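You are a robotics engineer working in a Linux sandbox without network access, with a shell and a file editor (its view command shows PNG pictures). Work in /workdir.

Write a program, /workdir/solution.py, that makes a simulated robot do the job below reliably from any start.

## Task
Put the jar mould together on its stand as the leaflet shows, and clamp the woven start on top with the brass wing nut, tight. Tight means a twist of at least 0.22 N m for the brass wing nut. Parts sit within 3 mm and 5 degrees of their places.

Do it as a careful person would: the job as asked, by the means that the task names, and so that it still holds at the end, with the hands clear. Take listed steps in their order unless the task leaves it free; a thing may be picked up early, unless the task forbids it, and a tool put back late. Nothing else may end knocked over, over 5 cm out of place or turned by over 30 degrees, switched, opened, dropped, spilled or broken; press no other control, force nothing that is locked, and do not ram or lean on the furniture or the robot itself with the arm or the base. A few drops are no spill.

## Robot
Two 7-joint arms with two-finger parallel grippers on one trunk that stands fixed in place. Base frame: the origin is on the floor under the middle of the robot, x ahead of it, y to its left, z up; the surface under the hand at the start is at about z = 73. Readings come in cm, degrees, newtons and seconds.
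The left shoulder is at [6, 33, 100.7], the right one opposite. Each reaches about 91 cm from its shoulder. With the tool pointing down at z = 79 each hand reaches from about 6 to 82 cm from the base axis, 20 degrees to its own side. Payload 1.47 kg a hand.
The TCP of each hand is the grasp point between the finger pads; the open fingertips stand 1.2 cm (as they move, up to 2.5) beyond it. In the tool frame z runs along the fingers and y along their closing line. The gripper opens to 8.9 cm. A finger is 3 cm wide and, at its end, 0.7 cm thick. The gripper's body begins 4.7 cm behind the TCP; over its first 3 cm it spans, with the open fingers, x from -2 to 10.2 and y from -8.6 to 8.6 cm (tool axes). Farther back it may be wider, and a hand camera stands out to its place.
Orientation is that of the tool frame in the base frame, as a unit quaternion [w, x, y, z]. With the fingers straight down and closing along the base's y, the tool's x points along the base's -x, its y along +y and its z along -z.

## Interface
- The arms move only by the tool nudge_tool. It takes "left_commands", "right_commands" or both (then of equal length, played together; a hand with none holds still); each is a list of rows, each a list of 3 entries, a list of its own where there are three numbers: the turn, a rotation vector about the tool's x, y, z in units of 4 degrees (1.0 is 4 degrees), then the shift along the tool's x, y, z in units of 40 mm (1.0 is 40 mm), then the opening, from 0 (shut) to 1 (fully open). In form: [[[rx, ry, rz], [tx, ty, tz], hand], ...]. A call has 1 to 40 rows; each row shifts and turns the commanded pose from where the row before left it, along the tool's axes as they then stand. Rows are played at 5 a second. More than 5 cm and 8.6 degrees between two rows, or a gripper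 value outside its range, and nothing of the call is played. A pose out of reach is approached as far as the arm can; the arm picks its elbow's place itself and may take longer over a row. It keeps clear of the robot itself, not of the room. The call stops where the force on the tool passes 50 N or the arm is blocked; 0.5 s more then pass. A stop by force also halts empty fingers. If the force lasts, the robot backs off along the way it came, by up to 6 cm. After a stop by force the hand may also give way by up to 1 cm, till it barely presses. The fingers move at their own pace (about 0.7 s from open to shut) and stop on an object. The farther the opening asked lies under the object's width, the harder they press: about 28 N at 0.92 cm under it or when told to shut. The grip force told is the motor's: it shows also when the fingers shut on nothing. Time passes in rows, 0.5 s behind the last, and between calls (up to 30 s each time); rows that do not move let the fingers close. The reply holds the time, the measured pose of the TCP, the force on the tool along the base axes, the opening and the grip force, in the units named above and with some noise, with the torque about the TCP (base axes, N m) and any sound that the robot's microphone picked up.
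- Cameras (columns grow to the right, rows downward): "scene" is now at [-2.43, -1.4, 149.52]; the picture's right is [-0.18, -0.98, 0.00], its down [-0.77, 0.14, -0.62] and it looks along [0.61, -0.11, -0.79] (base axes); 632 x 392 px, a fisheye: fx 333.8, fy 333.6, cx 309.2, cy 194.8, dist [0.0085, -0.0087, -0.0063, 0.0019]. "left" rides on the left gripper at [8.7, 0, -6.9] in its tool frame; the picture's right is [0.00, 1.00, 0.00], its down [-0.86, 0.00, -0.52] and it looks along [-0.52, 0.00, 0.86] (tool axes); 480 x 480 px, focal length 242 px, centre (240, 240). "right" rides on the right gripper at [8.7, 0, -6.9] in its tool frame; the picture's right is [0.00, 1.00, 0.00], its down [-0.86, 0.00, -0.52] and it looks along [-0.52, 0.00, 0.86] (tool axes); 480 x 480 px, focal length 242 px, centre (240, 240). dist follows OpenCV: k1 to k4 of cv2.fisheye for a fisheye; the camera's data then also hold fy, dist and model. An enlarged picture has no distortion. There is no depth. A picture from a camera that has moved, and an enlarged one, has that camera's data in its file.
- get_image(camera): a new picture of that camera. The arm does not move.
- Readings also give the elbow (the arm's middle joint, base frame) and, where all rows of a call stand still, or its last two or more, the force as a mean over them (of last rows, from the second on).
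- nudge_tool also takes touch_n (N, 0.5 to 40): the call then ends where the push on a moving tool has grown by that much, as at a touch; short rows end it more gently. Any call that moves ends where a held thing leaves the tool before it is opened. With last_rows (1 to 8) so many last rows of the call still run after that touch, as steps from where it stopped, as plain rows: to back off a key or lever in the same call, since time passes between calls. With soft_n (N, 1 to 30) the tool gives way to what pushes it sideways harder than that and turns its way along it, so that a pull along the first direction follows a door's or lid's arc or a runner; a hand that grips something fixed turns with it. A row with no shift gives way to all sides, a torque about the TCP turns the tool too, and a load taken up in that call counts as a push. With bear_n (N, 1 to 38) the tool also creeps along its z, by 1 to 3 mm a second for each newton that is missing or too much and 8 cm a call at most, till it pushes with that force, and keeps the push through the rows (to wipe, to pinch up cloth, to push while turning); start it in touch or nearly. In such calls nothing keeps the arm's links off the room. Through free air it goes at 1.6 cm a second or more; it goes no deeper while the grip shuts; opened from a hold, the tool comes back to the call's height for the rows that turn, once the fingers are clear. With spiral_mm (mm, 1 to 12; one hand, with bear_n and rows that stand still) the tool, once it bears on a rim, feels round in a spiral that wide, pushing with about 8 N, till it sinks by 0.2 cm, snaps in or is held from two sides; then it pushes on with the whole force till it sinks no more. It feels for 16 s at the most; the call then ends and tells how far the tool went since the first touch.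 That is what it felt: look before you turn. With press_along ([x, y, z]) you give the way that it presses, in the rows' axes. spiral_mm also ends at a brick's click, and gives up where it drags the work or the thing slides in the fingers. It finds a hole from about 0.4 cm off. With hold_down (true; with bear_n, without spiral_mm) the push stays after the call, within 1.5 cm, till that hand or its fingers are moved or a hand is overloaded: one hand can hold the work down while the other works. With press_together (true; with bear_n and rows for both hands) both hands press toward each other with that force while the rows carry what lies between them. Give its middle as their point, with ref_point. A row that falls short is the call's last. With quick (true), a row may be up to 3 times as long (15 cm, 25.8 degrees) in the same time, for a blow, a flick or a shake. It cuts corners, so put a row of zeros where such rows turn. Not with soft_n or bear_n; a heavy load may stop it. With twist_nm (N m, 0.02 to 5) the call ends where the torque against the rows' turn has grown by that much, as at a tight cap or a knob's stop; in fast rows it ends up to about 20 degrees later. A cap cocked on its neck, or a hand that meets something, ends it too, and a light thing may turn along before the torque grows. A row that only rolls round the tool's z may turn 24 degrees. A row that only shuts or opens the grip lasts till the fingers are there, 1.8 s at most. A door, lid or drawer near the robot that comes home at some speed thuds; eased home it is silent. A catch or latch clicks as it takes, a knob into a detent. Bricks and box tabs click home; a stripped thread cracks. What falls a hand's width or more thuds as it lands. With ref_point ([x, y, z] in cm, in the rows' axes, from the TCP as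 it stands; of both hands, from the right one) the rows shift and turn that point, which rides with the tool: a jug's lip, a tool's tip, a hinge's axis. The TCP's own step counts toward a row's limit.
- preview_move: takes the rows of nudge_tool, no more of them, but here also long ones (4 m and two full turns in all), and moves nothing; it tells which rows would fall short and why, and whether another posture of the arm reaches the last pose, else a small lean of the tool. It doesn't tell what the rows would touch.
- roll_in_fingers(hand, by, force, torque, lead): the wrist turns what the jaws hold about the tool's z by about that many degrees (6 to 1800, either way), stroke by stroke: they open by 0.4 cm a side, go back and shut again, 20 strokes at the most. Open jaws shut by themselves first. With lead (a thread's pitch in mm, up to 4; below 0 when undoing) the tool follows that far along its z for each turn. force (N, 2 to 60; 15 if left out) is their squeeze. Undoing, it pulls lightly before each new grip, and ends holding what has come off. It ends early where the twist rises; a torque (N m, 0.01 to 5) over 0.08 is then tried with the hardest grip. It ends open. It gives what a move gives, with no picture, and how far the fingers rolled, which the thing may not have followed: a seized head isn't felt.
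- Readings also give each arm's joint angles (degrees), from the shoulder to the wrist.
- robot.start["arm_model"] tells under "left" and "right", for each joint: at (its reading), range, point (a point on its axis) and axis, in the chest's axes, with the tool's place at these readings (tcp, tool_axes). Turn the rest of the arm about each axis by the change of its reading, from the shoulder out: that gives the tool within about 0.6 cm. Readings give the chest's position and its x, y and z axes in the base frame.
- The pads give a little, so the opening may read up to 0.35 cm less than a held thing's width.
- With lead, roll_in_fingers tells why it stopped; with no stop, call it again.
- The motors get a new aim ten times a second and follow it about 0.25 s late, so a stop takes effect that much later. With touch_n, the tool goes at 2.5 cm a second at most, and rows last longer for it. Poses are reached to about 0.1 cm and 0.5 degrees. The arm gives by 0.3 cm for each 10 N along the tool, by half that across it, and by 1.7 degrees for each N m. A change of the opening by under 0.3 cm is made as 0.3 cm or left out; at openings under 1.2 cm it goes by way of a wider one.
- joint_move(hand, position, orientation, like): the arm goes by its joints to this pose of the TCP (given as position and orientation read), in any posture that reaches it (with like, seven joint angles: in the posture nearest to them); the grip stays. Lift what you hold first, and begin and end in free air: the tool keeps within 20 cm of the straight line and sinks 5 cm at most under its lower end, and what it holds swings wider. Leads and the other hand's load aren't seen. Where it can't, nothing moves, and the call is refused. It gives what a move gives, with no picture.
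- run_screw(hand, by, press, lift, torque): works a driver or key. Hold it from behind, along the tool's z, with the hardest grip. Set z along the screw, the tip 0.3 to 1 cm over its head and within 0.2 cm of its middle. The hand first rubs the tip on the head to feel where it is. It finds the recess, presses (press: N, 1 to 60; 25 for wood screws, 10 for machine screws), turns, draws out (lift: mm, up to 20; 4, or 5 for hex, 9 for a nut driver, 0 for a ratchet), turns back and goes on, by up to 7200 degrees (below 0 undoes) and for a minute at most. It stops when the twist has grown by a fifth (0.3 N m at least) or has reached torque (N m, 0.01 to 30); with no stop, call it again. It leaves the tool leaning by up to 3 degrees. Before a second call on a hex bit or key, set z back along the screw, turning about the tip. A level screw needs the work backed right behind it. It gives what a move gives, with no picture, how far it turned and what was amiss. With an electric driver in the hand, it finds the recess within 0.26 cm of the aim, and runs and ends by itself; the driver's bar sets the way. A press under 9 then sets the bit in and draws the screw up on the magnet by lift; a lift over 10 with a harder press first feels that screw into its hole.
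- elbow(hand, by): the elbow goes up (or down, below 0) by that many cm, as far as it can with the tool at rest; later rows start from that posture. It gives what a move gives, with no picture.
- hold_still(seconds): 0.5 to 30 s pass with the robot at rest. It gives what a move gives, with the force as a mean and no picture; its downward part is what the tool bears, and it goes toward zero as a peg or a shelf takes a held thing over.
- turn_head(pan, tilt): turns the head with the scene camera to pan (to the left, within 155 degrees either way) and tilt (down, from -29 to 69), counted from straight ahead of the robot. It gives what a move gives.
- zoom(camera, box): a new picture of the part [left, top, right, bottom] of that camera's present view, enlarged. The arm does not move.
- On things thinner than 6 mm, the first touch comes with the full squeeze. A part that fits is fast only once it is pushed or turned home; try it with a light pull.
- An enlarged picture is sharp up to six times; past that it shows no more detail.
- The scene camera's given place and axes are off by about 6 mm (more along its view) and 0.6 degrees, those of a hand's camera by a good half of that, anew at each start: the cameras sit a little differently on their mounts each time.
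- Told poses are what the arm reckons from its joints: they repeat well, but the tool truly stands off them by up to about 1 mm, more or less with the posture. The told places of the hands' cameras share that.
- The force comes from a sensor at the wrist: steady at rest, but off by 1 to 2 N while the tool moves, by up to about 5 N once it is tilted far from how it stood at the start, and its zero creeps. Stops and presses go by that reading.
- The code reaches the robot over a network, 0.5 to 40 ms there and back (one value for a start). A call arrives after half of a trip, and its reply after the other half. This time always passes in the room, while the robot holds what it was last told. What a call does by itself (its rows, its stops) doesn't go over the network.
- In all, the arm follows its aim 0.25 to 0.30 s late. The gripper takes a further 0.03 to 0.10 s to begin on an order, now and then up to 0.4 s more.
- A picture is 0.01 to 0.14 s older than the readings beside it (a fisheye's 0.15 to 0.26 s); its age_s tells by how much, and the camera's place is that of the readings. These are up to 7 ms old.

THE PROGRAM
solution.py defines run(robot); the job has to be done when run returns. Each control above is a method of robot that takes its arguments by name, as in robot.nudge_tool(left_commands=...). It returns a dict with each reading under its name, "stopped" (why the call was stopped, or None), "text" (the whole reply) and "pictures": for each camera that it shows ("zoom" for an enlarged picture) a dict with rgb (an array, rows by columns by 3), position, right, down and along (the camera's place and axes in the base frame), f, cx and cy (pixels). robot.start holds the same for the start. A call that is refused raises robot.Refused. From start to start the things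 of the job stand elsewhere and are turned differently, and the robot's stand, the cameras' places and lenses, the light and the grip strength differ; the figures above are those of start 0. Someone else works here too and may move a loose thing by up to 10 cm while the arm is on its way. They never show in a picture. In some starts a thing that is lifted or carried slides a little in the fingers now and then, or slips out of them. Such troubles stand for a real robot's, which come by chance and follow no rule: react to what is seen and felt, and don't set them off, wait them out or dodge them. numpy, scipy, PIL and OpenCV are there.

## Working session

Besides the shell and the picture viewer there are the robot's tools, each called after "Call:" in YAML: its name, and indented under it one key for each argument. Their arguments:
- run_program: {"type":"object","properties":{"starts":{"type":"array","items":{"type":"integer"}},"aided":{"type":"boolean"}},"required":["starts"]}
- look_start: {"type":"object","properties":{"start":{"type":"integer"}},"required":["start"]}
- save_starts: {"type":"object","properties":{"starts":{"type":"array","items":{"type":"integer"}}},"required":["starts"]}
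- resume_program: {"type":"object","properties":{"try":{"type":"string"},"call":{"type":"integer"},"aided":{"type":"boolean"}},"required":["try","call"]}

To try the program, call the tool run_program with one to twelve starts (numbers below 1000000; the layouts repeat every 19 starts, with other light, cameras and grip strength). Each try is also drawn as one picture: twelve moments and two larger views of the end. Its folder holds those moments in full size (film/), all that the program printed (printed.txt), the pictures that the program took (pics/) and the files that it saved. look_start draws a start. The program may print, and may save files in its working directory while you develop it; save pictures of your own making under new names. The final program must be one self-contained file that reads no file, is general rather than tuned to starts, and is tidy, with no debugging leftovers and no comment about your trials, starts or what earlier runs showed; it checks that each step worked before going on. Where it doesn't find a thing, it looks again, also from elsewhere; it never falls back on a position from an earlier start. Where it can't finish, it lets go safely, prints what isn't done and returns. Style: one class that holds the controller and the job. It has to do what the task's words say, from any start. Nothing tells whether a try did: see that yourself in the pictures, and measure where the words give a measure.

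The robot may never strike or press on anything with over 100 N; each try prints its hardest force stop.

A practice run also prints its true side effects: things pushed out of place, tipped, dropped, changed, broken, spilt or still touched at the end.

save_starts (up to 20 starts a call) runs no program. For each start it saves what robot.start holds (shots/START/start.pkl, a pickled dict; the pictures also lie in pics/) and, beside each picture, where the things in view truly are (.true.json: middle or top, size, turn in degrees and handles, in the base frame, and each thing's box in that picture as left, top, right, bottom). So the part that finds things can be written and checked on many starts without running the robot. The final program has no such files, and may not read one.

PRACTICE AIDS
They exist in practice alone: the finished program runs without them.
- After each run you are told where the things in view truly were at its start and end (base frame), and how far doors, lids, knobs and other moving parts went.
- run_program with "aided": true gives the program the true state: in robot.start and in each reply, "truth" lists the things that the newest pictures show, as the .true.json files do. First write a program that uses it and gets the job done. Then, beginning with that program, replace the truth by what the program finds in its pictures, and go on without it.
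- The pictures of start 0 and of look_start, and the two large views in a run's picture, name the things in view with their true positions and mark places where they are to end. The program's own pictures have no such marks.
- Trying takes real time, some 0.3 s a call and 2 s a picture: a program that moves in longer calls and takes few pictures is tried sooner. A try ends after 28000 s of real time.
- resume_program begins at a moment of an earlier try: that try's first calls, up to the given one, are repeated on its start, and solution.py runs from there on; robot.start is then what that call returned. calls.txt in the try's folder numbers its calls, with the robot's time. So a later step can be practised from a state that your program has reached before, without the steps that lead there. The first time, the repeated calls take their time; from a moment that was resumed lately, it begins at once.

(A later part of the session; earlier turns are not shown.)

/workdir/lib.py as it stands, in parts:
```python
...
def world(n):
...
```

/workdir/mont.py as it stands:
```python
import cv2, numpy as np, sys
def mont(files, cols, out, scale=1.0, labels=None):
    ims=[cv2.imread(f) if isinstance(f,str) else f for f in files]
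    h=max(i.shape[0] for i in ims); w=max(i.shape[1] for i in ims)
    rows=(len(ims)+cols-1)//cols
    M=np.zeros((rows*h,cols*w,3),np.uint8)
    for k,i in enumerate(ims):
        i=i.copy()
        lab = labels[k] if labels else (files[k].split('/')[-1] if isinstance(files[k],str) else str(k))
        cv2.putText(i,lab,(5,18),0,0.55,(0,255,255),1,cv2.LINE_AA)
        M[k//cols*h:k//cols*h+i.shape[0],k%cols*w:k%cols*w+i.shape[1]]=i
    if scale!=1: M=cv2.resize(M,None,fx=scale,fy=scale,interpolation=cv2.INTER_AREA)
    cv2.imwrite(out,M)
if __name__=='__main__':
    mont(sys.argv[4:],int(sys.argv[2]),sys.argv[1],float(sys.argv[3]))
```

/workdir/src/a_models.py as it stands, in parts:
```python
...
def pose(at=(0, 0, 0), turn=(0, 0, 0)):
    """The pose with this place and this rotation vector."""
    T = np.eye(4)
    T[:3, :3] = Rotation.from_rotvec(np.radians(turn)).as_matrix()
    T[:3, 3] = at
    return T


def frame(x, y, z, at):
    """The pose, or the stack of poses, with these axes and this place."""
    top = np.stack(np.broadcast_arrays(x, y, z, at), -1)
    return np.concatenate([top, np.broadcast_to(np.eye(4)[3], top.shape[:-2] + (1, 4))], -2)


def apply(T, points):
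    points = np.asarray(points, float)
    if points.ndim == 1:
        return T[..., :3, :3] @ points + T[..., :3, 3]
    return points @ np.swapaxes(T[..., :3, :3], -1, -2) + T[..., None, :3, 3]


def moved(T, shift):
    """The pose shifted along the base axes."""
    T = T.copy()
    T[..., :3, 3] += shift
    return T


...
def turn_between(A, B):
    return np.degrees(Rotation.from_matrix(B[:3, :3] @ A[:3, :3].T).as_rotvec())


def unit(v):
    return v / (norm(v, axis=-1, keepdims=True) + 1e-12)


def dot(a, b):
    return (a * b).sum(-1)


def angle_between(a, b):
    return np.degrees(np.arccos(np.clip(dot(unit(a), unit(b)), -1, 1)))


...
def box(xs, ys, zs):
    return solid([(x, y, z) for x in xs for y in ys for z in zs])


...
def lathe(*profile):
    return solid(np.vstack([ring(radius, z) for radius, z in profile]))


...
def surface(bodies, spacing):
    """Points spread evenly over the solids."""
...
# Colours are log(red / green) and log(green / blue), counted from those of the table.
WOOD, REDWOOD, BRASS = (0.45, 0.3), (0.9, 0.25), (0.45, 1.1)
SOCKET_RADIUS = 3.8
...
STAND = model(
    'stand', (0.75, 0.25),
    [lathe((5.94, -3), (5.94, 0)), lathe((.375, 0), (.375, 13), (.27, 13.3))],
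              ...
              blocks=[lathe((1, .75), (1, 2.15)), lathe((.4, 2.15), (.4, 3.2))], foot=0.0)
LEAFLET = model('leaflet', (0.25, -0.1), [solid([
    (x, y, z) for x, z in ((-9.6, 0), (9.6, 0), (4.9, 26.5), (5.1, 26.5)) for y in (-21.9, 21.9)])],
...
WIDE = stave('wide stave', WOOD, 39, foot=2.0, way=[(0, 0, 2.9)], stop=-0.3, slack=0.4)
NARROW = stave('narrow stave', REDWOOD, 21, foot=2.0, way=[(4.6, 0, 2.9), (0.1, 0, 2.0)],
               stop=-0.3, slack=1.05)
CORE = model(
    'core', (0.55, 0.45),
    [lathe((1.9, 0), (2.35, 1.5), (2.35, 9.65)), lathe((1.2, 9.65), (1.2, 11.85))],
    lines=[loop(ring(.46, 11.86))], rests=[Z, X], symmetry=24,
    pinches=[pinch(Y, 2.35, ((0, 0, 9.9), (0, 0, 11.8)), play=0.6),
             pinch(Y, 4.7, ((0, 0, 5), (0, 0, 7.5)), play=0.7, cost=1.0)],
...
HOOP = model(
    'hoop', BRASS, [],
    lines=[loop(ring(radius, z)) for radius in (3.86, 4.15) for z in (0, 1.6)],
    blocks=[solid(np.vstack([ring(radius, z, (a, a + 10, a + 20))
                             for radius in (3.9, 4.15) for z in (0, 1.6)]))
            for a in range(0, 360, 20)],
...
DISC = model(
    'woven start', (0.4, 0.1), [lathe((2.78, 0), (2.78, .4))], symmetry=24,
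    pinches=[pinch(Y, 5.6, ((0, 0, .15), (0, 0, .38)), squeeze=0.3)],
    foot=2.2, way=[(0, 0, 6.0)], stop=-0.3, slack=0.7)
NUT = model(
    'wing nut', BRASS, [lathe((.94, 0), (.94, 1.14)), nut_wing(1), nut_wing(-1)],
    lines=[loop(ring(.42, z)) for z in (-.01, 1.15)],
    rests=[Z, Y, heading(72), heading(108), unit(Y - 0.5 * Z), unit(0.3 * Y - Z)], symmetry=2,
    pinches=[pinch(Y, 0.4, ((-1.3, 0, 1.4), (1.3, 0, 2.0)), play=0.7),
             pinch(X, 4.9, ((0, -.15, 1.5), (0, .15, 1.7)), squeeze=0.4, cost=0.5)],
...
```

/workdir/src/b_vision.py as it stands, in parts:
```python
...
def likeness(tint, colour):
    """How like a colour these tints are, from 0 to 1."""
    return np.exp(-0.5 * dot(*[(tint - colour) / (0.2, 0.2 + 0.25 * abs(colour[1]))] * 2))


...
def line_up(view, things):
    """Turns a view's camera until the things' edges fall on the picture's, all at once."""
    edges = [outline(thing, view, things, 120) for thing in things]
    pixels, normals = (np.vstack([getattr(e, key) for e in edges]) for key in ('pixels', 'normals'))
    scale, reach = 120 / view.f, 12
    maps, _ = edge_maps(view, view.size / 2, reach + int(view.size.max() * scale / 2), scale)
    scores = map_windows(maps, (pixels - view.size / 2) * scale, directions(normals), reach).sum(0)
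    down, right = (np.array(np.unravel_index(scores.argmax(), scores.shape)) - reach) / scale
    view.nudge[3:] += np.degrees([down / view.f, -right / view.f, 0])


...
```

View /workdir/v/a.png

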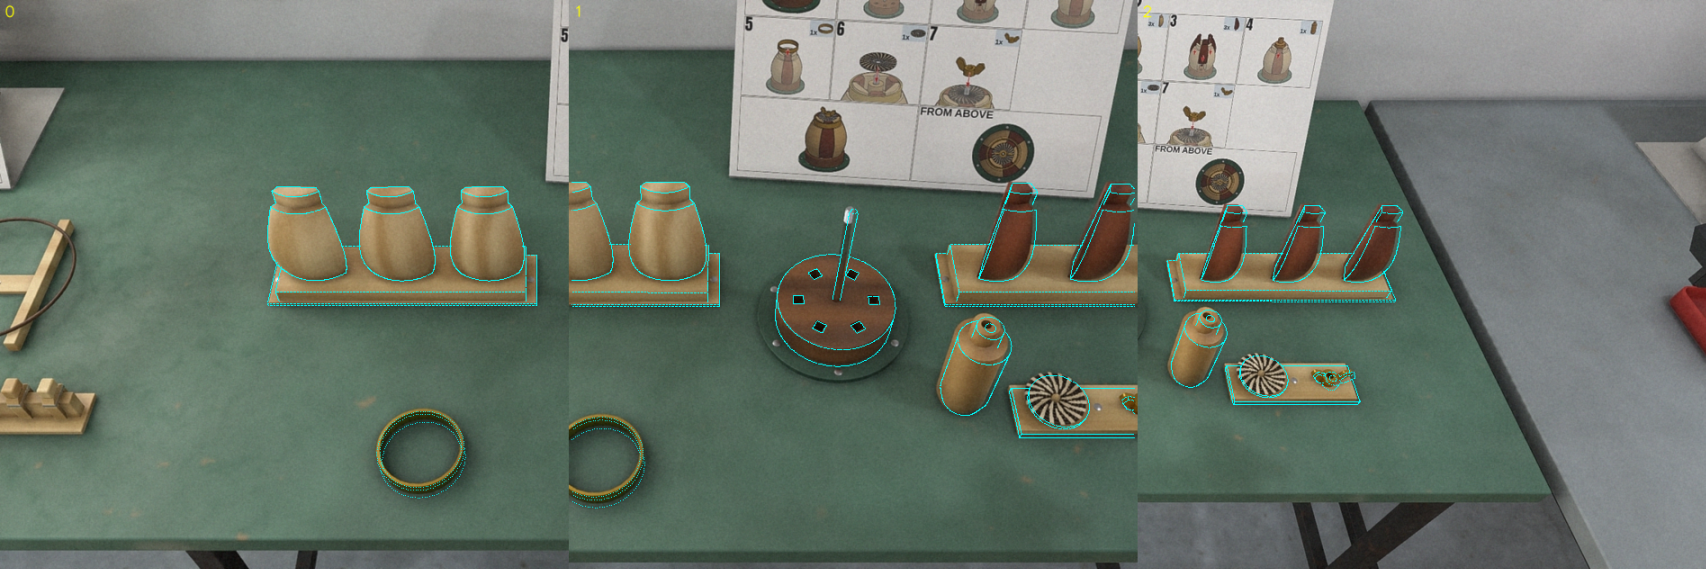

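```bash
cd /workdir/src; python3 - <<'E'
import re
s=open('a_models.py').read()
s=s.replace("WOOD, REDWOOD, BRASS = (0.45, 0.3), (0.9, 0.25), (0.45, 1.1)","WOOD, REDWOOD = (0.4, 0.23), (0.7, 0.17)")
s=s.replace("'stand', (0.75, 0.25)","'stand', (0.62, 0.15)").replace("'core', (0.55, 0.45)","'core', (0.45, 0.28)").replace("'hoop', BRASS","'hoop', (0.33, 0.6)").replace("'wing nut', BRASS","'wing nut', (0.52, 0.75)").replace("(0.4, 0.1), [lathe((2.78","(0.36, 0.05), [lathe((2.78").replace("(0.25, -0.1)","(0.25, -0.14)")
open('a_models.py','w').write(s)
s=open('b_vision.py').read()
s=s.replace("(0.2, 0.2 + 0.25 * abs(colour[1]))","(0.06 + 0.2 * colour[0], 0.1 + 0.35 * abs(colour[1]))").replace("scale, reach = 120 / view.f, 12","scale, reach = min(1, 240 / view.f), 24")
s=s.replace("""    return np.exp(-0.5 * dot(*[(tint - colour) / (0.06 + 0.2 * colour[0], 0.1 + 0.35 * abs(colour[1]))] * 2))""","""    off = (tint - colour) / (0.06 + 0.2 * colour[0], 0.1 + 0.35 * abs(colour[1]))
    return np.exp(-0.5 * dot(off, off))""")
open('b_vision.py','w').write(s)
E
cat > c_arm.py <<'E'

# ---------------------------------------------------------------- the arms and the room they need

SIDE = {'left': 1, 'right': -1}
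SHOULDER = {hand: np.array([6, 33 * side, 100.7]) for hand, side in SIDE.items()}
WRIST_BACK, WRIST_OFFSET, ARM_LENGTH = 24.7, 7.6, 64.9
MOST_TILT, MOST_ROLL = 63, 158

CELL = 0.2
MAP_CORNER, MAP_SHAPE = np.array([0, -100]), (600, 1000)
LEEWAYS = ((0, 0.03), (0.6, 0.6), (1.2, 1.4), (2.4, 3.0))    # sideways and upward, by level

HAND_BODY = surface([box((-2.2, 3.2), (-5.2, 5.2), (-16, -4.7)), box((-5.5, -2), (-1.5, 1.5), (-12.5, -8)),
                     box((8, 11), (-1.4, 1.4), (-10, -6.4)), box((3, 8), (-.5, .5), (-12, -9)),
                     lathe((4, -22), (4, -16))], 1.8)


def tip_reach(gap):
    """How far the fingertips stand beyond the TCP; they swing forward as they shut."""
    return np.sqrt(5.5 ** 2 - (np.asarray(gap) / 2 - 0.9) ** 2) - 3.0


def finger_points(gap, width):
    """Points, in the tool frame, on the room that the fingers sweep in shutting from gap to width."""
    gap, width = np.broadcast_arrays(np.asarray(gap, float), width)
    tip, inner, outer = tip_reach(width), width / 2 + 0.1, gap / 2
    section = [(inner, tip), ((inner + outer) / 2 + 0.35, tip), (outer + 0.7, tip),
               (inner, tip - 1.2), (outer + 1.3, tip - 1.2), (outer + 1.3, tip - 2.8),
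               (outer + 1.3, tip - 4.4)]
    knuckle, elbow = 5.5 + 0.35 * gap, -3.6 - 0.37 * gap
    linkage = [(knuckle, elbow), ((knuckle + outer + 1.3) / 2, (elbow + tip - 4.4) / 2)]
    points = [(x + 0 * y, side * y, z) for side in (-1, 1)
              for xs, corners in ((np.linspace(-1.55, 1.55, 6), section), ((-1, 1), linkage))
              for x in xs for y, z in corners]
    return np.moveaxis(np.array(points), (0, 1), (-2, -1))


def finger_things(tool, gap):
    """The fingers as things that hide others from the hand's camera."""
    things = []
    for side in (-1, 1):
        inner, outer = side * gap / 2, side * (gap / 2 + 1.4)
        bodies = [box((-1.7, 1.7), (inner, outer), (-5, tip_reach(gap) + 0.1)),
                  box((-1.3, 1.3), (inner, side * 9), (-7, -2.5))]
        things.append(Record(pose=tool, kind=Record(bodies=bodies, centre=np.zeros(3), radius=5.0)))
    return things


def arm_state(hand, at, axis):
    """For tool places and directions: how many cm of reach are left, and the forearm's direction."""
    out = at - WRIST_BACK * axis - SHOULDER[hand]
    along = dot(out, axis)
    across = norm(out - along[..., None] * axis, axis=-1)
    spare = ARM_LENGTH - np.hypot(across - WRIST_OFFSET, along)
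    elbow = np.sqrt(spare.clip(0, 30))[..., None] * np.array([0, 2.8 * SIDE[hand], 3.0])
    return spare, unit(out - elbow)


def coordinates(hand, T):
    """Place, lean and roll of a tool. The roll is 0 in the middle of the last joint's range."""
    axis = T[..., :3, 2]
    _, forearm = arm_state(hand, T[..., :3, 3], axis)
    roll = -np.degrees(np.arctan2(dot(forearm, T[..., :3, 1]), dot(forearm, T[..., :3, 0])))
    return np.concatenate([T[..., :3, 3], axis[..., :2], roll[..., None]], -1)


def tool_at(hand, c):
    """The tool poses with these coordinates."""
    lean = c[..., 3:5]
    axis = np.concatenate([lean, -np.sqrt(1 - dot(lean, lean).clip(0, 0.99))[..., None]], -1)
    _, forearm = arm_state(hand, c[..., :3], axis)
    sideways, roll = unit(np.cross(axis, forearm)), np.radians(c[..., 5:])
    x = np.cos(roll) * np.cross(sideways, axis) + np.sin(roll) * sideways
    return frame(x, np.cross(axis, x), axis, c[..., :3])


def distance(a, b):
    """About how far the hand's outer parts move between two sets of coordinates."""
    change = a - b
    return norm(change[..., :3], axis=-1) + 15 * norm(change[..., 3:5], axis=-1) + 0.15 * abs(change[..., 5])


def between(a, b, step):
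    return np.linspace(a, b, int(distance(a, b) / step) + 2)[1:]


def strain(hand, T, least_spare=0.8):
    """What tool poses cost the arm; infinite where it cannot take them."""
    at, axis = T[..., :3, 3], T[..., :3, 2]
    spare, forearm = arm_state(hand, at, axis)
    tilt, bend = angle_between(axis, -Z), angle_between(axis, forearm)
    roll = abs(coordinates(hand, T)[..., 5])
    cost = ((tilt / 32) ** 2 + 0.3 * (3 - spare).clip(0) + (roll - 120).clip(0) / 30
            + (45 - bend).clip(0) / 10 + (bend - 125).clip(0) / 10)
    able = ((spare > least_spare) & (spare < 47) & (tilt < MOST_TILT) & (roll < MOST_ROLL)
            & (bend > 22) & (at[..., 0] - WRIST_BACK * axis[..., 0] > 14))
    return np.where(able, cost, np.inf)


def height_maps(things, table):
    """The height of whatever stands at each place, widened and raised by each level's leeway."""
    heights = np.full(MAP_SHAPE, table, np.float32)
    for thing in things:
        for body in thing.kind.bodies:
            corners = (apply(thing.pose, body.corners)[:, :2] - MAP_CORNER) / CELL
            low = corners.min(0).clip(0, MAP_SHAPE).astype(int)
            high = (corners.max(0) + 2).clip(0, MAP_SHAPE).astype(int)
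            window = slice(low[0], high[0]), slice(low[1], high[1])
            cells = np.moveaxis(np.mgrid[window], 0, -1) * CELL + MAP_CORNER
            planes = body.planes @ inv(thing.pose)
            rise = np.where(abs(planes[:, 2]) < 1e-6, 1e-6, planes[:, 2])
            level = -(cells @ planes[:, :2].T + planes[:, 3]) / rise
            top, bottom = level[..., rise > 0].min(-1), level[..., rise < 0].max(-1)
            heights[window] = np.maximum(heights[window], np.where(top >= bottom, top, table))
    sizes = [2 * round(sideways / CELL) + 1 for sideways, _ in LEEWAYS]
    return np.array([cv2.dilate(heights, cv2.getStructuringElement(cv2.MORPH_ELLIPSE, (size, size)))
                     + upward for size, (_, upward) in zip(sizes, LEEWAYS)])


def room(maps, level, points):
    """How high points are over a level's map."""
    cells = (points[..., :2] - MAP_CORNER) / CELL + 0.5
    i, j = (cells[..., k].clip(0, MAP_SHAPE[k] - 1).astype(np.int32) for k in (0, 1))
    return points[..., 2] - maps[level, i, j]


def is_free(maps, level, hand, tools, fingers, load=None):
    """For a stack of tool poses: whether the fingers, their load, the hand and the arm all have room."""
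    level = np.broadcast_to(level, len(tools))[:, None]
    free = room(maps, level, apply(tools, fingers)).min(1) > 0
    if load is not None:
        free &= room(maps, level, apply(tools, load)).min(1) > 0
    left = np.flatnonzero(free)
    for chunk in np.array_split(left, len(left) // 2000 + 1):
        T = tools[chunk]
        _, forearm = arm_state(hand, T[:, :3, 3], T[:, :3, 2])
        link = unit(forearm - dot(forearm, T[:, :3, 2])[:, None] * T[:, :3, 2])
        wrist = apply(T, -WRIST_BACK * Z)
        arm = np.stack([wrist - offset * link - back * forearm for offset, back in (
            (0, 0), (4, 0), (8, 0), (8, 4), (8, 8), (8, 12), (8, 16))], 1)
        free[chunk] = ((room(maps, level[chunk].clip(1), apply(T, HAND_BODY)).min(1) > 0)
                       & (room(maps, 3, arm).min(1) > 4))
    return free


def find_route(maps, hand, start, goal, gap, load=None):
    """Closely spaced tool poses from start to goal that keep clear of everything, or None."""
    ends = coordinates(hand, np.array([start, goal]))
    fingers, wish = finger_points(gap, gap), 3 if load is None else 2
    levels = [max((k for k in range(4) if is_free(maps, k, hand, T[None], fingers, load)[0]), default=-1)
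              for T in (start, goal)]

    def passable(c):
        tools = tool_at(hand, c)
        near = distance(c[:, None], ends)
        level = (levels + near / 3.5).min(1).clip(0, wish).astype(int)
        able = np.isfinite(strain(hand, tools, 0.4)) | (near[:, 0] < 5)
        return able & (is_free(maps, level, hand, tools, fingers, load) | (near[:, 0] < 0.8))

    chance, count = np.random.default_rng(0), 900
    progress = chance.uniform(-0.15, 1.15, (count, 1)) + chance.normal(0, 0.3, (count, 1)) * (0, 0, 0, 1, 1, 1)
    scatter = chance.normal(0, 1, (count, 6)) * (9, 9, 7, 0.1, 0.1, 8) * chance.uniform(0.1, 1.3, (count, 1))
    scatter[:, 2] = abs(scatter[:, 2])
    nodes = ends[0] + progress.clip(0, 1) * (ends[1] - ends[0]) + scatter
    nodes = np.vstack([ends[0], nodes[passable(nodes)][:350], ends[1]])
    lengths = distance(nodes[:, None], nodes) + 3
    if load is not None:
        height = room(maps, 0, apply(tool_at(hand, nodes), load)).min(1)
        lengths *= 1 + (height[:, None] + height).clip(0) / 40
    ahead, cost, came_from = 1.4 * lengths[-1], np.full(len(nodes), np.inf), {}
    cost[0], lengths[:, 0] = 0, np.inf
    for _ in range(1500):
        offers = cost[:, None] + lengths + ahead
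        i, j = np.unravel_index(offers.argmin(), offers.shape)
        if np.isinf(offers[i, j]):
            break
        if passable(between(nodes[i], nodes[j], 3.0)).all() and passable(between(nodes[i], nodes[j], 0.8)).all():
            cost[j], came_from[j] = cost[i] + lengths[i, j], i
            lengths[:, j] = np.inf
        lengths[i, j] = np.inf
        if np.isfinite(cost[-1]):
            legs = []
            while j:
                legs.insert(0, between(nodes[came_from[j]], nodes[j], 2.6))
                j = came_from[j]
            return tool_at(hand, np.vstack([part for leg in legs for part in (leg, leg[-1])]))
    return None


def rows_through(start, poses, opening, step, turn):
    """Rows for nudge_tool that lead from a pose through others in straight lines."""
    rows = []
    for goal in poses:
        shift, rotation = goal[:3, 3] - start[:3, 3], turn_between(start, goal)
        count = int(max(norm(shift) / step, norm(rotation) / turn)) + 1
        for k in range(count):
            axes = pose(turn=rotation * k / count)[:3, :3] @ start[:3, :3]
            rows.append([(rotation @ axes / count / 4).tolist(), (shift @ axes / count / 4).tolist(),
                         float(opening)])
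        start = goal
    return rows


# ---------------------------------------------------------------- grips

def list_grips(kind):
    """All the sound ways to hold a kind of part, as tool poses in the part's frame, with their costs."""
    cloud, found = surface(kind.bodies, 0.2), []
    asides, depths = (a.ravel() for a in np.meshgrid(np.arange(-3, 4) * 0.4, np.arange(0.1, 1.7, 0.12)))
    for family, way in enumerate(kind.pinches):
        middle, tip = way.patch.mean(0), tip_reach(way.width)
        for lean in (0, 10, -10, 20, -20, 30, -30, 45, -45, 58, -58):
            approach = apply(pose(turn=lean * way.closing), -Z)
            base = frame(np.cross(way.closing, approach), way.closing, approach, middle)
            points, patch = apply(inv(base), cloud), apply(inv(base), way.patch)
            beside = points[(abs(points[:, 1]) > way.width / 2 + 0.12) & (abs(points[:, 1]) < way.gap / 2 + 1.4)]
            for aside, depth in zip(asides, depths):
                covered = ((abs(patch[:, 0] - aside) < 1.35) & (patch[:, 2] < depth - 0.06)).mean()
                blocked = ((abs(beside[:, 0] - aside) < 1.62) & (beside[:, 2] < depth + 0.1)).any()
                if covered < 0.3 or blocked or points[:, 2].min() < depth - tip - 4.2:
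                    continue
                tool = base @ pose((aside, 0, depth - tip))
                cost = way.cost + 4 * (1 - covered) ** 2 + 0.15 * abs(aside) + 0.1 * abs(depth - 0.8)
                within = points[(abs(points[:, 0] - aside) < 2) & (abs(points[:, 1]) < way.gap / 2 + 1)]
                for flip in (0, 180):
                    found.append((tool @ pose(turn=flip * Z), cost, way.width, way.gap,
                                  depth - within[:, 2].min(), family, 1000 * family + 5 * lean + flip // 180,
                                  lean == 0 and abs(aside) < 0.1 and family == 0))
    keys = 'tool', 'cost', 'width', 'gap', 'depth', 'family', 'group', 'plain'
    return Record(**dict(zip(keys, map(np.array, zip(*found)))))


def twins(kind, T):
    """The poses in which a part looks the same as in this one."""
    return np.array([T @ pose(turn=a * Z) for a in np.arange(kind.symmetry) * 360 / kind.symmetry])


def grip_costs(maps, hand, grips, chosen, poses, way, slack):
    """What it costs to have the chosen grips on a part in each of these poses; by grip and pose.

    The hand must be able to come and go along its axis, and to take the part along the way.
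    """
    costs = np.zeros((len(chosen), len(poses)))
    tools = poses @ grips.tool[chosen, None]
    back = moved(tools, -tools[..., :3, 2] * (grips.depth[chosen, None, None] + 1.2))
    stations = [moved(tools, poses[:, :3, :3] @ offset if offset[0] else offset) for offset in np.array(way)]
    for T in (tools, back, *stations):
        costs = np.maximum(costs, strain(hand, T))
    for T, level in ((moved(tools, slack * Z), 0), ((tools + back) / 2 + slack * np.outer([0, 0, 1, 0], [0, 0, 0, 1]), 0),
                     (back, 0), *((station, 0) for station in stations)):
        rows, columns = np.nonzero(np.isfinite(costs))
        fingers = finger_points(grips.gap[chosen], grips.width[chosen])[rows]
        blocked = ~is_free(maps, level, hand, T[rows, columns], fingers)
        costs[rows[blocked], columns[blocked]] = np.inf
    return costs


def best_of_groups(grips, chosen, costs):
    """The positions, within chosen, of the cheapest grip of each sort."""
    order = np.argsort(costs)
    order = order[np.isfinite(costs[order])]
    return order[np.unique(grips.group[chosen[order]], return_index=True)[1]]

E
cd ..; cat > t2.py <<'E'
from lib import *
for k in (WIDE,NARROW,CORE,HOOP,DISC,NUT):
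    t=time.time(); g=list_grips(k); print(k.name,len(g.cost),np.bincount(g.family),len(set(g.group)),g.cost.min().round(2),g.plain.sum(),round(time.time()-t,2),len(k.cloud),len(k.skin))
print(len(HAND_BODY),finger_points(3,2).shape,finger_points([3,4],[2,3]).shape,tip_reach([8.9,5.6,1.4,.4]))
W=world(0); t=time.time(); maps=height_maps(W,73); print(time.time()-t)
for h,p,y,j in (('left',(41.85,19.93,108.6),0,-140),('right',(34.5,-18.5,117),0,-138),('right',(53,-45.8,84.9),-60,-109),('right',(41.45,-43,84.9),-60,-99),('right',(46,-33,84.9),-60,-116),('left',(24,50,112),90,-98),('right',(46,-65,112),0,139)):
    T=pose(p,y*Z)@pose(turn=180*Y); c=coordinates(h,T); print(c[5].round(),j,abs(tool_at(h,c)-T).max().round(5))
E
python3 t2.py
```

```text
wide stave 1734 [400 836 160 338] 52 0.09 12 0.33 226 226
narrow stave 2338 [408 930 460 540] 60 0.09 12 0.34 166 166
core 2078 [ 700 1378] 44 0.03 18 0.3 304 304
hoop 2184 [2128   56] 32 0.0 28 0.19 291 291
woven start 2156 [2156] 22 0.0 28 0.14 357 357
wing nut 2292 [ 136 2156] 32 0.03 8 0.14 230 230
255 (92, 3) (2, 92, 3) [1.20089276 2.16139516 2.49636243 2.45527268]
0.06720566749572754
144.0 -140 0.0
-138.0 -138 0.0
-119.0 -109 0.0
-111.0 -99 0.0
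-99.0 -116 0.0
99.0 -98 0.0
149.0 139 0.0
```

```bash
cd /workdir; wc -l src/*.py; cat src/a_models.py
```

```text
  272 src/a_models.py
  289 src/b_vision.py
  263 src/c_arm.py
  824 total
"""Puts the jar mould together on its stand and clamps the woven start with the wing nut.

Every thing has a small 3-D model. It is found by matching the model's edges in pictures,
carried along a route that is checked against a height map, set down by touch and looked at
afterwards. Units are cm, degrees and newtons. A pose is a 4 x 4 matrix in the base frame.
"""
from types import SimpleNamespace as Record

import cv2
import numpy as np
from numpy.lib.stride_tricks import sliding_window_view
from numpy.linalg import inv, norm
from scipy.spatial import ConvexHull
from scipy.spatial.transform import Rotation

X, Y, Z = np.eye(3)
HANDS = ('left', 'right')
FULL_GAP = 8.9
CAMERA_AT = np.array([8.7, 0, -6.9])          # a hand's camera in its tool frame
CAMERA_ALONG = np.array([-0.515, 0, 0.857])


# ---------------------------------------------------------------- poses

def pose(at=(0, 0, 0), turn=(0, 0, 0)):
    """The pose with this place and this rotation vector."""
    T = np.eye(4)
    T[:3, :3] = Rotation.from_rotvec(np.radians(turn)).as_matrix()
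    T[:3, 3] = at
    return T


def frame(x, y, z, at):
    """The pose, or the stack of poses, with these axes and this place."""
    top = np.stack(np.broadcast_arrays(x, y, z, at), -1)
    return np.concatenate([top, np.broadcast_to(np.eye(4)[3], top.shape[:-2] + (1, 4))], -2)


def apply(T, points):
    points = np.asarray(points, float)
    if points.ndim == 1:
        return T[..., :3, :3] @ points + T[..., :3, 3]
    return points @ np.swapaxes(T[..., :3, :3], -1, -2) + T[..., None, :3, 3]


def moved(T, shift):
    """The pose shifted along the base axes."""
    T = T.copy()
    T[..., :3, 3] += shift
    return T


def turned(T, turn, about):
    """The pose turned about a point, by a rotation vector in base axes."""
    return pose(about, turn) @ moved(T, -np.asarray(about))


def turn_between(A, B):
    return np.degrees(Rotation.from_matrix(B[:3, :3] @ A[:3, :3].T).as_rotvec())


def unit(v):
    return v / (norm(v, axis=-1, keepdims=True) + 1e-12)


def dot(a, b):
    return (a * b).sum(-1)


def angle_between(a, b):
    return np.degrees(np.arccos(np.clip(dot(unit(a), unit(b)), -1, 1)))


def heading(angle):
    return np.array([np.cos(np.radians(angle)), np.sin(np.radians(angle)), 0])


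def with_up(up):
    """The smallest turn that makes this direction of a thing point upward."""
    return pose(turn=unit(np.cross(up, Z)) * angle_between(np.asarray(up, float), Z))


# ---------------------------------------------------------------- shapes

def solid(corners):
    """A convex solid: its planes, its triangles and the creases between them."""
    corners = np.asarray(corners, float)
    hull = ConvexHull(corners)
    normals = hull.equations[:, :3]
    ends, one, other = map(np.array, zip(*[
        (np.delete(hull.simplices[i], k), normals[i], normals[j])
        for i, around in enumerate(hull.neighbors) for k, j in enumerate(around)
        if i < j and normals[i] @ normals[j] < 1 - 1e-7]))
    distinct = np.unique(hull.equations.round(4), axis=0, return_index=True)[1]
    return Record(corners=corners, planes=hull.equations[distinct], ends=corners[ends],
                  triangles=corners[hull.simplices], one=one, other=other)


def box(xs, ys, zs):
    return solid([(x, y, z) for x in xs for y in ys for z in zs])


def ring(radius, z, angles=np.arange(0, 360, 10)):
    return np.array([radius * heading(a) + z * Z for a in angles])


def lathe(*profile):
    return solid(np.vstack([ring(radius, z) for radius, z in profile]))


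def loop(points):
    return np.stack([points, np.roll(points, -1, 0)], 1)


def inside(body, points):
    return (points @ body.planes[:, :3].T + body.planes[:, 3] < 0).all(1)


def hides(body, points, eye, shrink):
    """Which points the solid, made a little smaller, hides from the eye."""
    height = points @ body.planes[:, :3].T + body.planes[:, 3] + shrink
    slope = (eye - points) @ body.planes[:, :3].T + 1e-9
    crossing = -height / slope
    enters = np.where(slope < 0, crossing, 0).max(1).clip(0)
    return enters < np.where(slope > 0, crossing, 1).min(1).clip(None, 1)


def surface(bodies, spacing):
    """Points spread evenly over the solids."""
    triangles = np.vstack([body.triangles for body in bodies])
    areas = norm(np.cross(*np.swapaxes(triangles[:, 1:] - triangles[:, :1], 0, 1)), axis=1) / 2
    chance = np.random.default_rng(0)
    chosen = chance.choice(len(areas), int(8 * areas.sum() / spacing ** 2), p=areas / areas.sum())
    points = (triangles[chosen] * chance.dirichlet((1, 1, 1), len(chosen))[..., None]).sum(1)
    points = np.vstack([body.corners for body in bodies] + [points])
    return points[np.unique(np.round(points / spacing), axis=0, return_index=True)[1]]


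def model(name, colour, solids, lines=(), blocks=(), **facts):
    """A kind of thing. Solids and lines have edges to be seen; blocks only take up room."""
    ends, one, other = [np.zeros((0, 2, 3))], [np.zeros((0, 3))], [np.zeros((0, 3))]
    for body in solids:
        open_crease = np.ones(len(body.ends), bool)
        for neighbour in solids:
            if neighbour is not body:
                for side in (body.one - body.other, body.other - body.one):
                    open_crease &= ~inside(neighbour, body.ends.mean(1) + 0.03 * unit(side))
        ends.append(body.ends[open_crease])
        one.append(body.one[open_crease])
        other.append(body.other[open_crease])
    bodies = [*solids, *blocks]
    corners = np.vstack([body.corners for body in bodies])
    centre = (corners.min(0) + corners.max(0)) / 2
    radius = norm(corners - centre, axis=1).max()
    return Record(name=name, colour=np.array(colour), bodies=bodies, centre=centre, radius=radius,
                  ends=np.vstack(ends), one=np.vstack(one), other=np.vstack(other),
                  lines=np.vstack([ends[0], *lines]), corners=corners,
                  cloud=surface(bodies, radius / 7), skin=surface(solids or blocks, radius / 7),
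                  **{'rests': [Z], 'symmetry': 1, 'pinches': (), **facts})


def pinch(closing, width, patch, play=0.5, squeeze=0.92, cost=0.0):
    """A way to hold a part: the jaws close along an axis on a patch, given by two corners."""
    steps = np.linspace(0, 1, 7)
    shares = np.array(np.meshgrid(steps, steps, steps)).reshape(3, -1).T
    patch = np.unique(patch[0] + shares * np.subtract(patch[1], patch[0]), axis=0)
    return Record(closing=closing, width=width, patch=patch, squeeze=squeeze, cost=cost,
                  gap=min(width + 2 * play, FULL_GAP))


def stave(name, colour, half, **facts):
    """A sector of the jar. Its origin is where the tenon meets the foot; x points outward."""
    sin, cos = heading(half)[[1, 0]]

    def wedge(profile):
        corners = []
        for radius, z in profile:
            span = half - np.degrees(0.05 / radius)
            corners += [*ring(radius, z, np.linspace(-span, span, 11))]
            corners += [(2.45, side * (2.45 * sin - 0.05) / cos, z) for side in (-1, 1)]
        return solid(np.array(corners) - 3.8 * X)

    def across(radius, low, high, cost):
        x = radius * cos - 3.8
        return pinch(Y, 2 * (radius * sin - 0.05 * cos), ((x, 0, low), (x, 0, high)), cost=cost)

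    belly = zip((5.15, 5.68, 6.035, 6.22, 6.21, 6.0, 5.615, 5.1, 4.5), np.arange(9) * 1.25)
    return model(
        name, colour,
        [wedge(belly), wedge([(3.8, 10), (3.8, 11.75)]), box((-.48, .48), (-.48, .48), (-1.3, 0))],
        rests=[Z, X, -X, heading(160), heading(200), heading(90 - half), heading(half - 90)],
        pinches=[pinch(X, 1.36, ((-.68, -.6, 10.1), (-.68, .6, 11.7)), play=0.4),
                 across(3.8, 10.1, 11.7, cost=0.8),
                 pinch(X, 3.77, ((.54, -.4, 3.6), (.54, .4, 5.2)), cost=1.0),
                 across(6.22, 3.6, 5.2, cost=0.8)], **facts)


def nut_wing(side):
    outline = ((.8, .3), (1.68, .55), (2.45, 1.62), (2.17, 2.31), (1.33, 2.1), (.8, 1.13))
    return solid([(side * x, y, z) for x, z in outline for y in (-.19, .19)])


# Colours are log(red / green) and log(green / blue), counted from those of the table.
WOOD, REDWOOD = (0.4, 0.23), (0.7, 0.17)
SOCKET_RADIUS = 3.8
STAND_HEIGHT = 3.45
HOLE_SPACING = 9.5

STAND = model(
    'stand', (0.62, 0.15),
    [lathe((5.94, -3), (5.94, 0)), lathe((.375, 0), (.375, 13), (.27, 13.3))],
    lines=[loop(apply(pose(turn=a * Z), ring(.74, .01, (45, 135, 225, 315)) + SOCKET_RADIUS * X))
           for a in range(30, 360, 60)],
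    blocks=[lathe((7.7, -STAND_HEIGHT), (7.7, -3))], symmetry=6, foot=STAND_HEIGHT)
RACK = model('rack', WOOD, [box((-2.8, 3.6), (-13.5, 13.5), (-1.7, 0)),
                            box((-3.1, 3.8), (-14.7, 14.7), (-2, -1.7))], foot=2.0)
BOARD = model('board', WOOD, [box((-2.5, 2.5), (-11.5, 3.5), (0, .75))],
              blocks=[lathe((1, .75), (1, 2.15)), lathe((.4, 2.15), (.4, 3.2))], foot=0.0)
LEAFLET = model('leaflet', (0.25, -0.14), [solid([
    (x, y, z) for x, z in ((-9.6, 0), (9.6, 0), (4.9, 26.5), (5.1, 26.5)) for y in (-21.9, 21.9)])],
    foot=0.0)

# For a part, foot is the height of its origin over the table where it is laid out, and way lists
# the offsets from its place by which it comes in. It is lowered to the height stop over its place
# and may be let go at the height slack, from where it slides home by itself.
WIDE = stave('wide stave', WOOD, 39, foot=2.0, way=[(0, 0, 2.9)], stop=-0.3, slack=0.4)
NARROW = stave('narrow stave', REDWOOD, 21, foot=2.0, way=[(4.6, 0, 2.9), (0.1, 0, 2.0)],
               stop=-0.3, slack=1.05)
CORE = model(
    'core', (0.45, 0.28),
    [lathe((1.9, 0), (2.35, 1.5), (2.35, 9.65)), lathe((1.2, 9.65), (1.2, 11.85))],
    lines=[loop(ring(.46, 11.86))], rests=[Z, X], symmetry=24,
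    pinches=[pinch(Y, 2.35, ((0, 0, 9.9), (0, 0, 11.8)), play=0.6),
             pinch(Y, 4.7, ((0, 0, 5), (0, 0, 7.5)), play=0.7, cost=1.0)],
    foot=0.0, way=[(0, 0, 14.9)], stop=2.3, slack=2.6)
HOOP = model(
    'hoop', (0.33, 0.6), [],
    lines=[loop(ring(radius, z)) for radius in (3.86, 4.15) for z in (0, 1.6)],
    blocks=[solid(np.vstack([ring(radius, z, (a, a + 10, a + 20))
                             for radius in (3.9, 4.15) for z in (0, 1.6)]))
            for a in range(0, 360, 20)],
    rests=[Z, X], symmetry=24,
    pinches=[pinch(Y, 8.27, ((0, 0, .2), (0, 0, 1.5)), squeeze=0.6),
             pinch(Y, 0.55, ((-.3, 3.87, .2), (.3, 3.87, 1.5)), play=0.6, cost=2.0)],
    foot=0.0, way=[(0, 0, 5.0)], stop=-0.3, slack=0.7)
DISC = model(
    'woven start', (0.36, 0.05), [lathe((2.78, 0), (2.78, .4))], symmetry=24,
    pinches=[pinch(Y, 5.6, ((0, 0, .15), (0, 0, .38)), squeeze=0.3)],
    foot=2.2, way=[(0, 0, 6.0)], stop=-0.3, slack=0.7)
NUT = model(
    'wing nut', (0.52, 0.75), [lathe((.94, 0), (.94, 1.14)), nut_wing(1), nut_wing(-1)],
    lines=[loop(ring(.42, z)) for z in (-.01, 1.15)],
    rests=[Z, Y, heading(72), heading(108), unit(Y - 0.5 * Z), unit(0.3 * Y - Z)], symmetry=2,
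    pinches=[pinch(Y, 0.4, ((-1.3, 0, 1.4), (1.3, 0, 2.0)), play=0.7),
             pinch(X, 4.9, ((0, -.15, 1.5), (0, .15, 1.7)), squeeze=0.4, cost=0.5)],
    foot=0.75, way=[(0, 0, 3.0)], stop=-0.4, slack=0.2)


def centre_of(thing):
    return apply(thing.pose, thing.kind.centre)


def resting_poses(kind, ups, step):
    """Every distinct way for a kind to rest at the origin with one of these directions up."""
    poses = []
    for up in ups:
        T = with_up(up)
        T[2, 3] = -apply(T, kind.corners[kind.corners[:, 2] >= 0])[:, 2].min()
        span = 360 / kind.symmetry if abs(up[2]) > 0.999 else 360
        poses += [pose(turn=a * Z) @ T for a in np.arange(0, span - step / 2 if span > 20 else 1, step)]
    return poses
```

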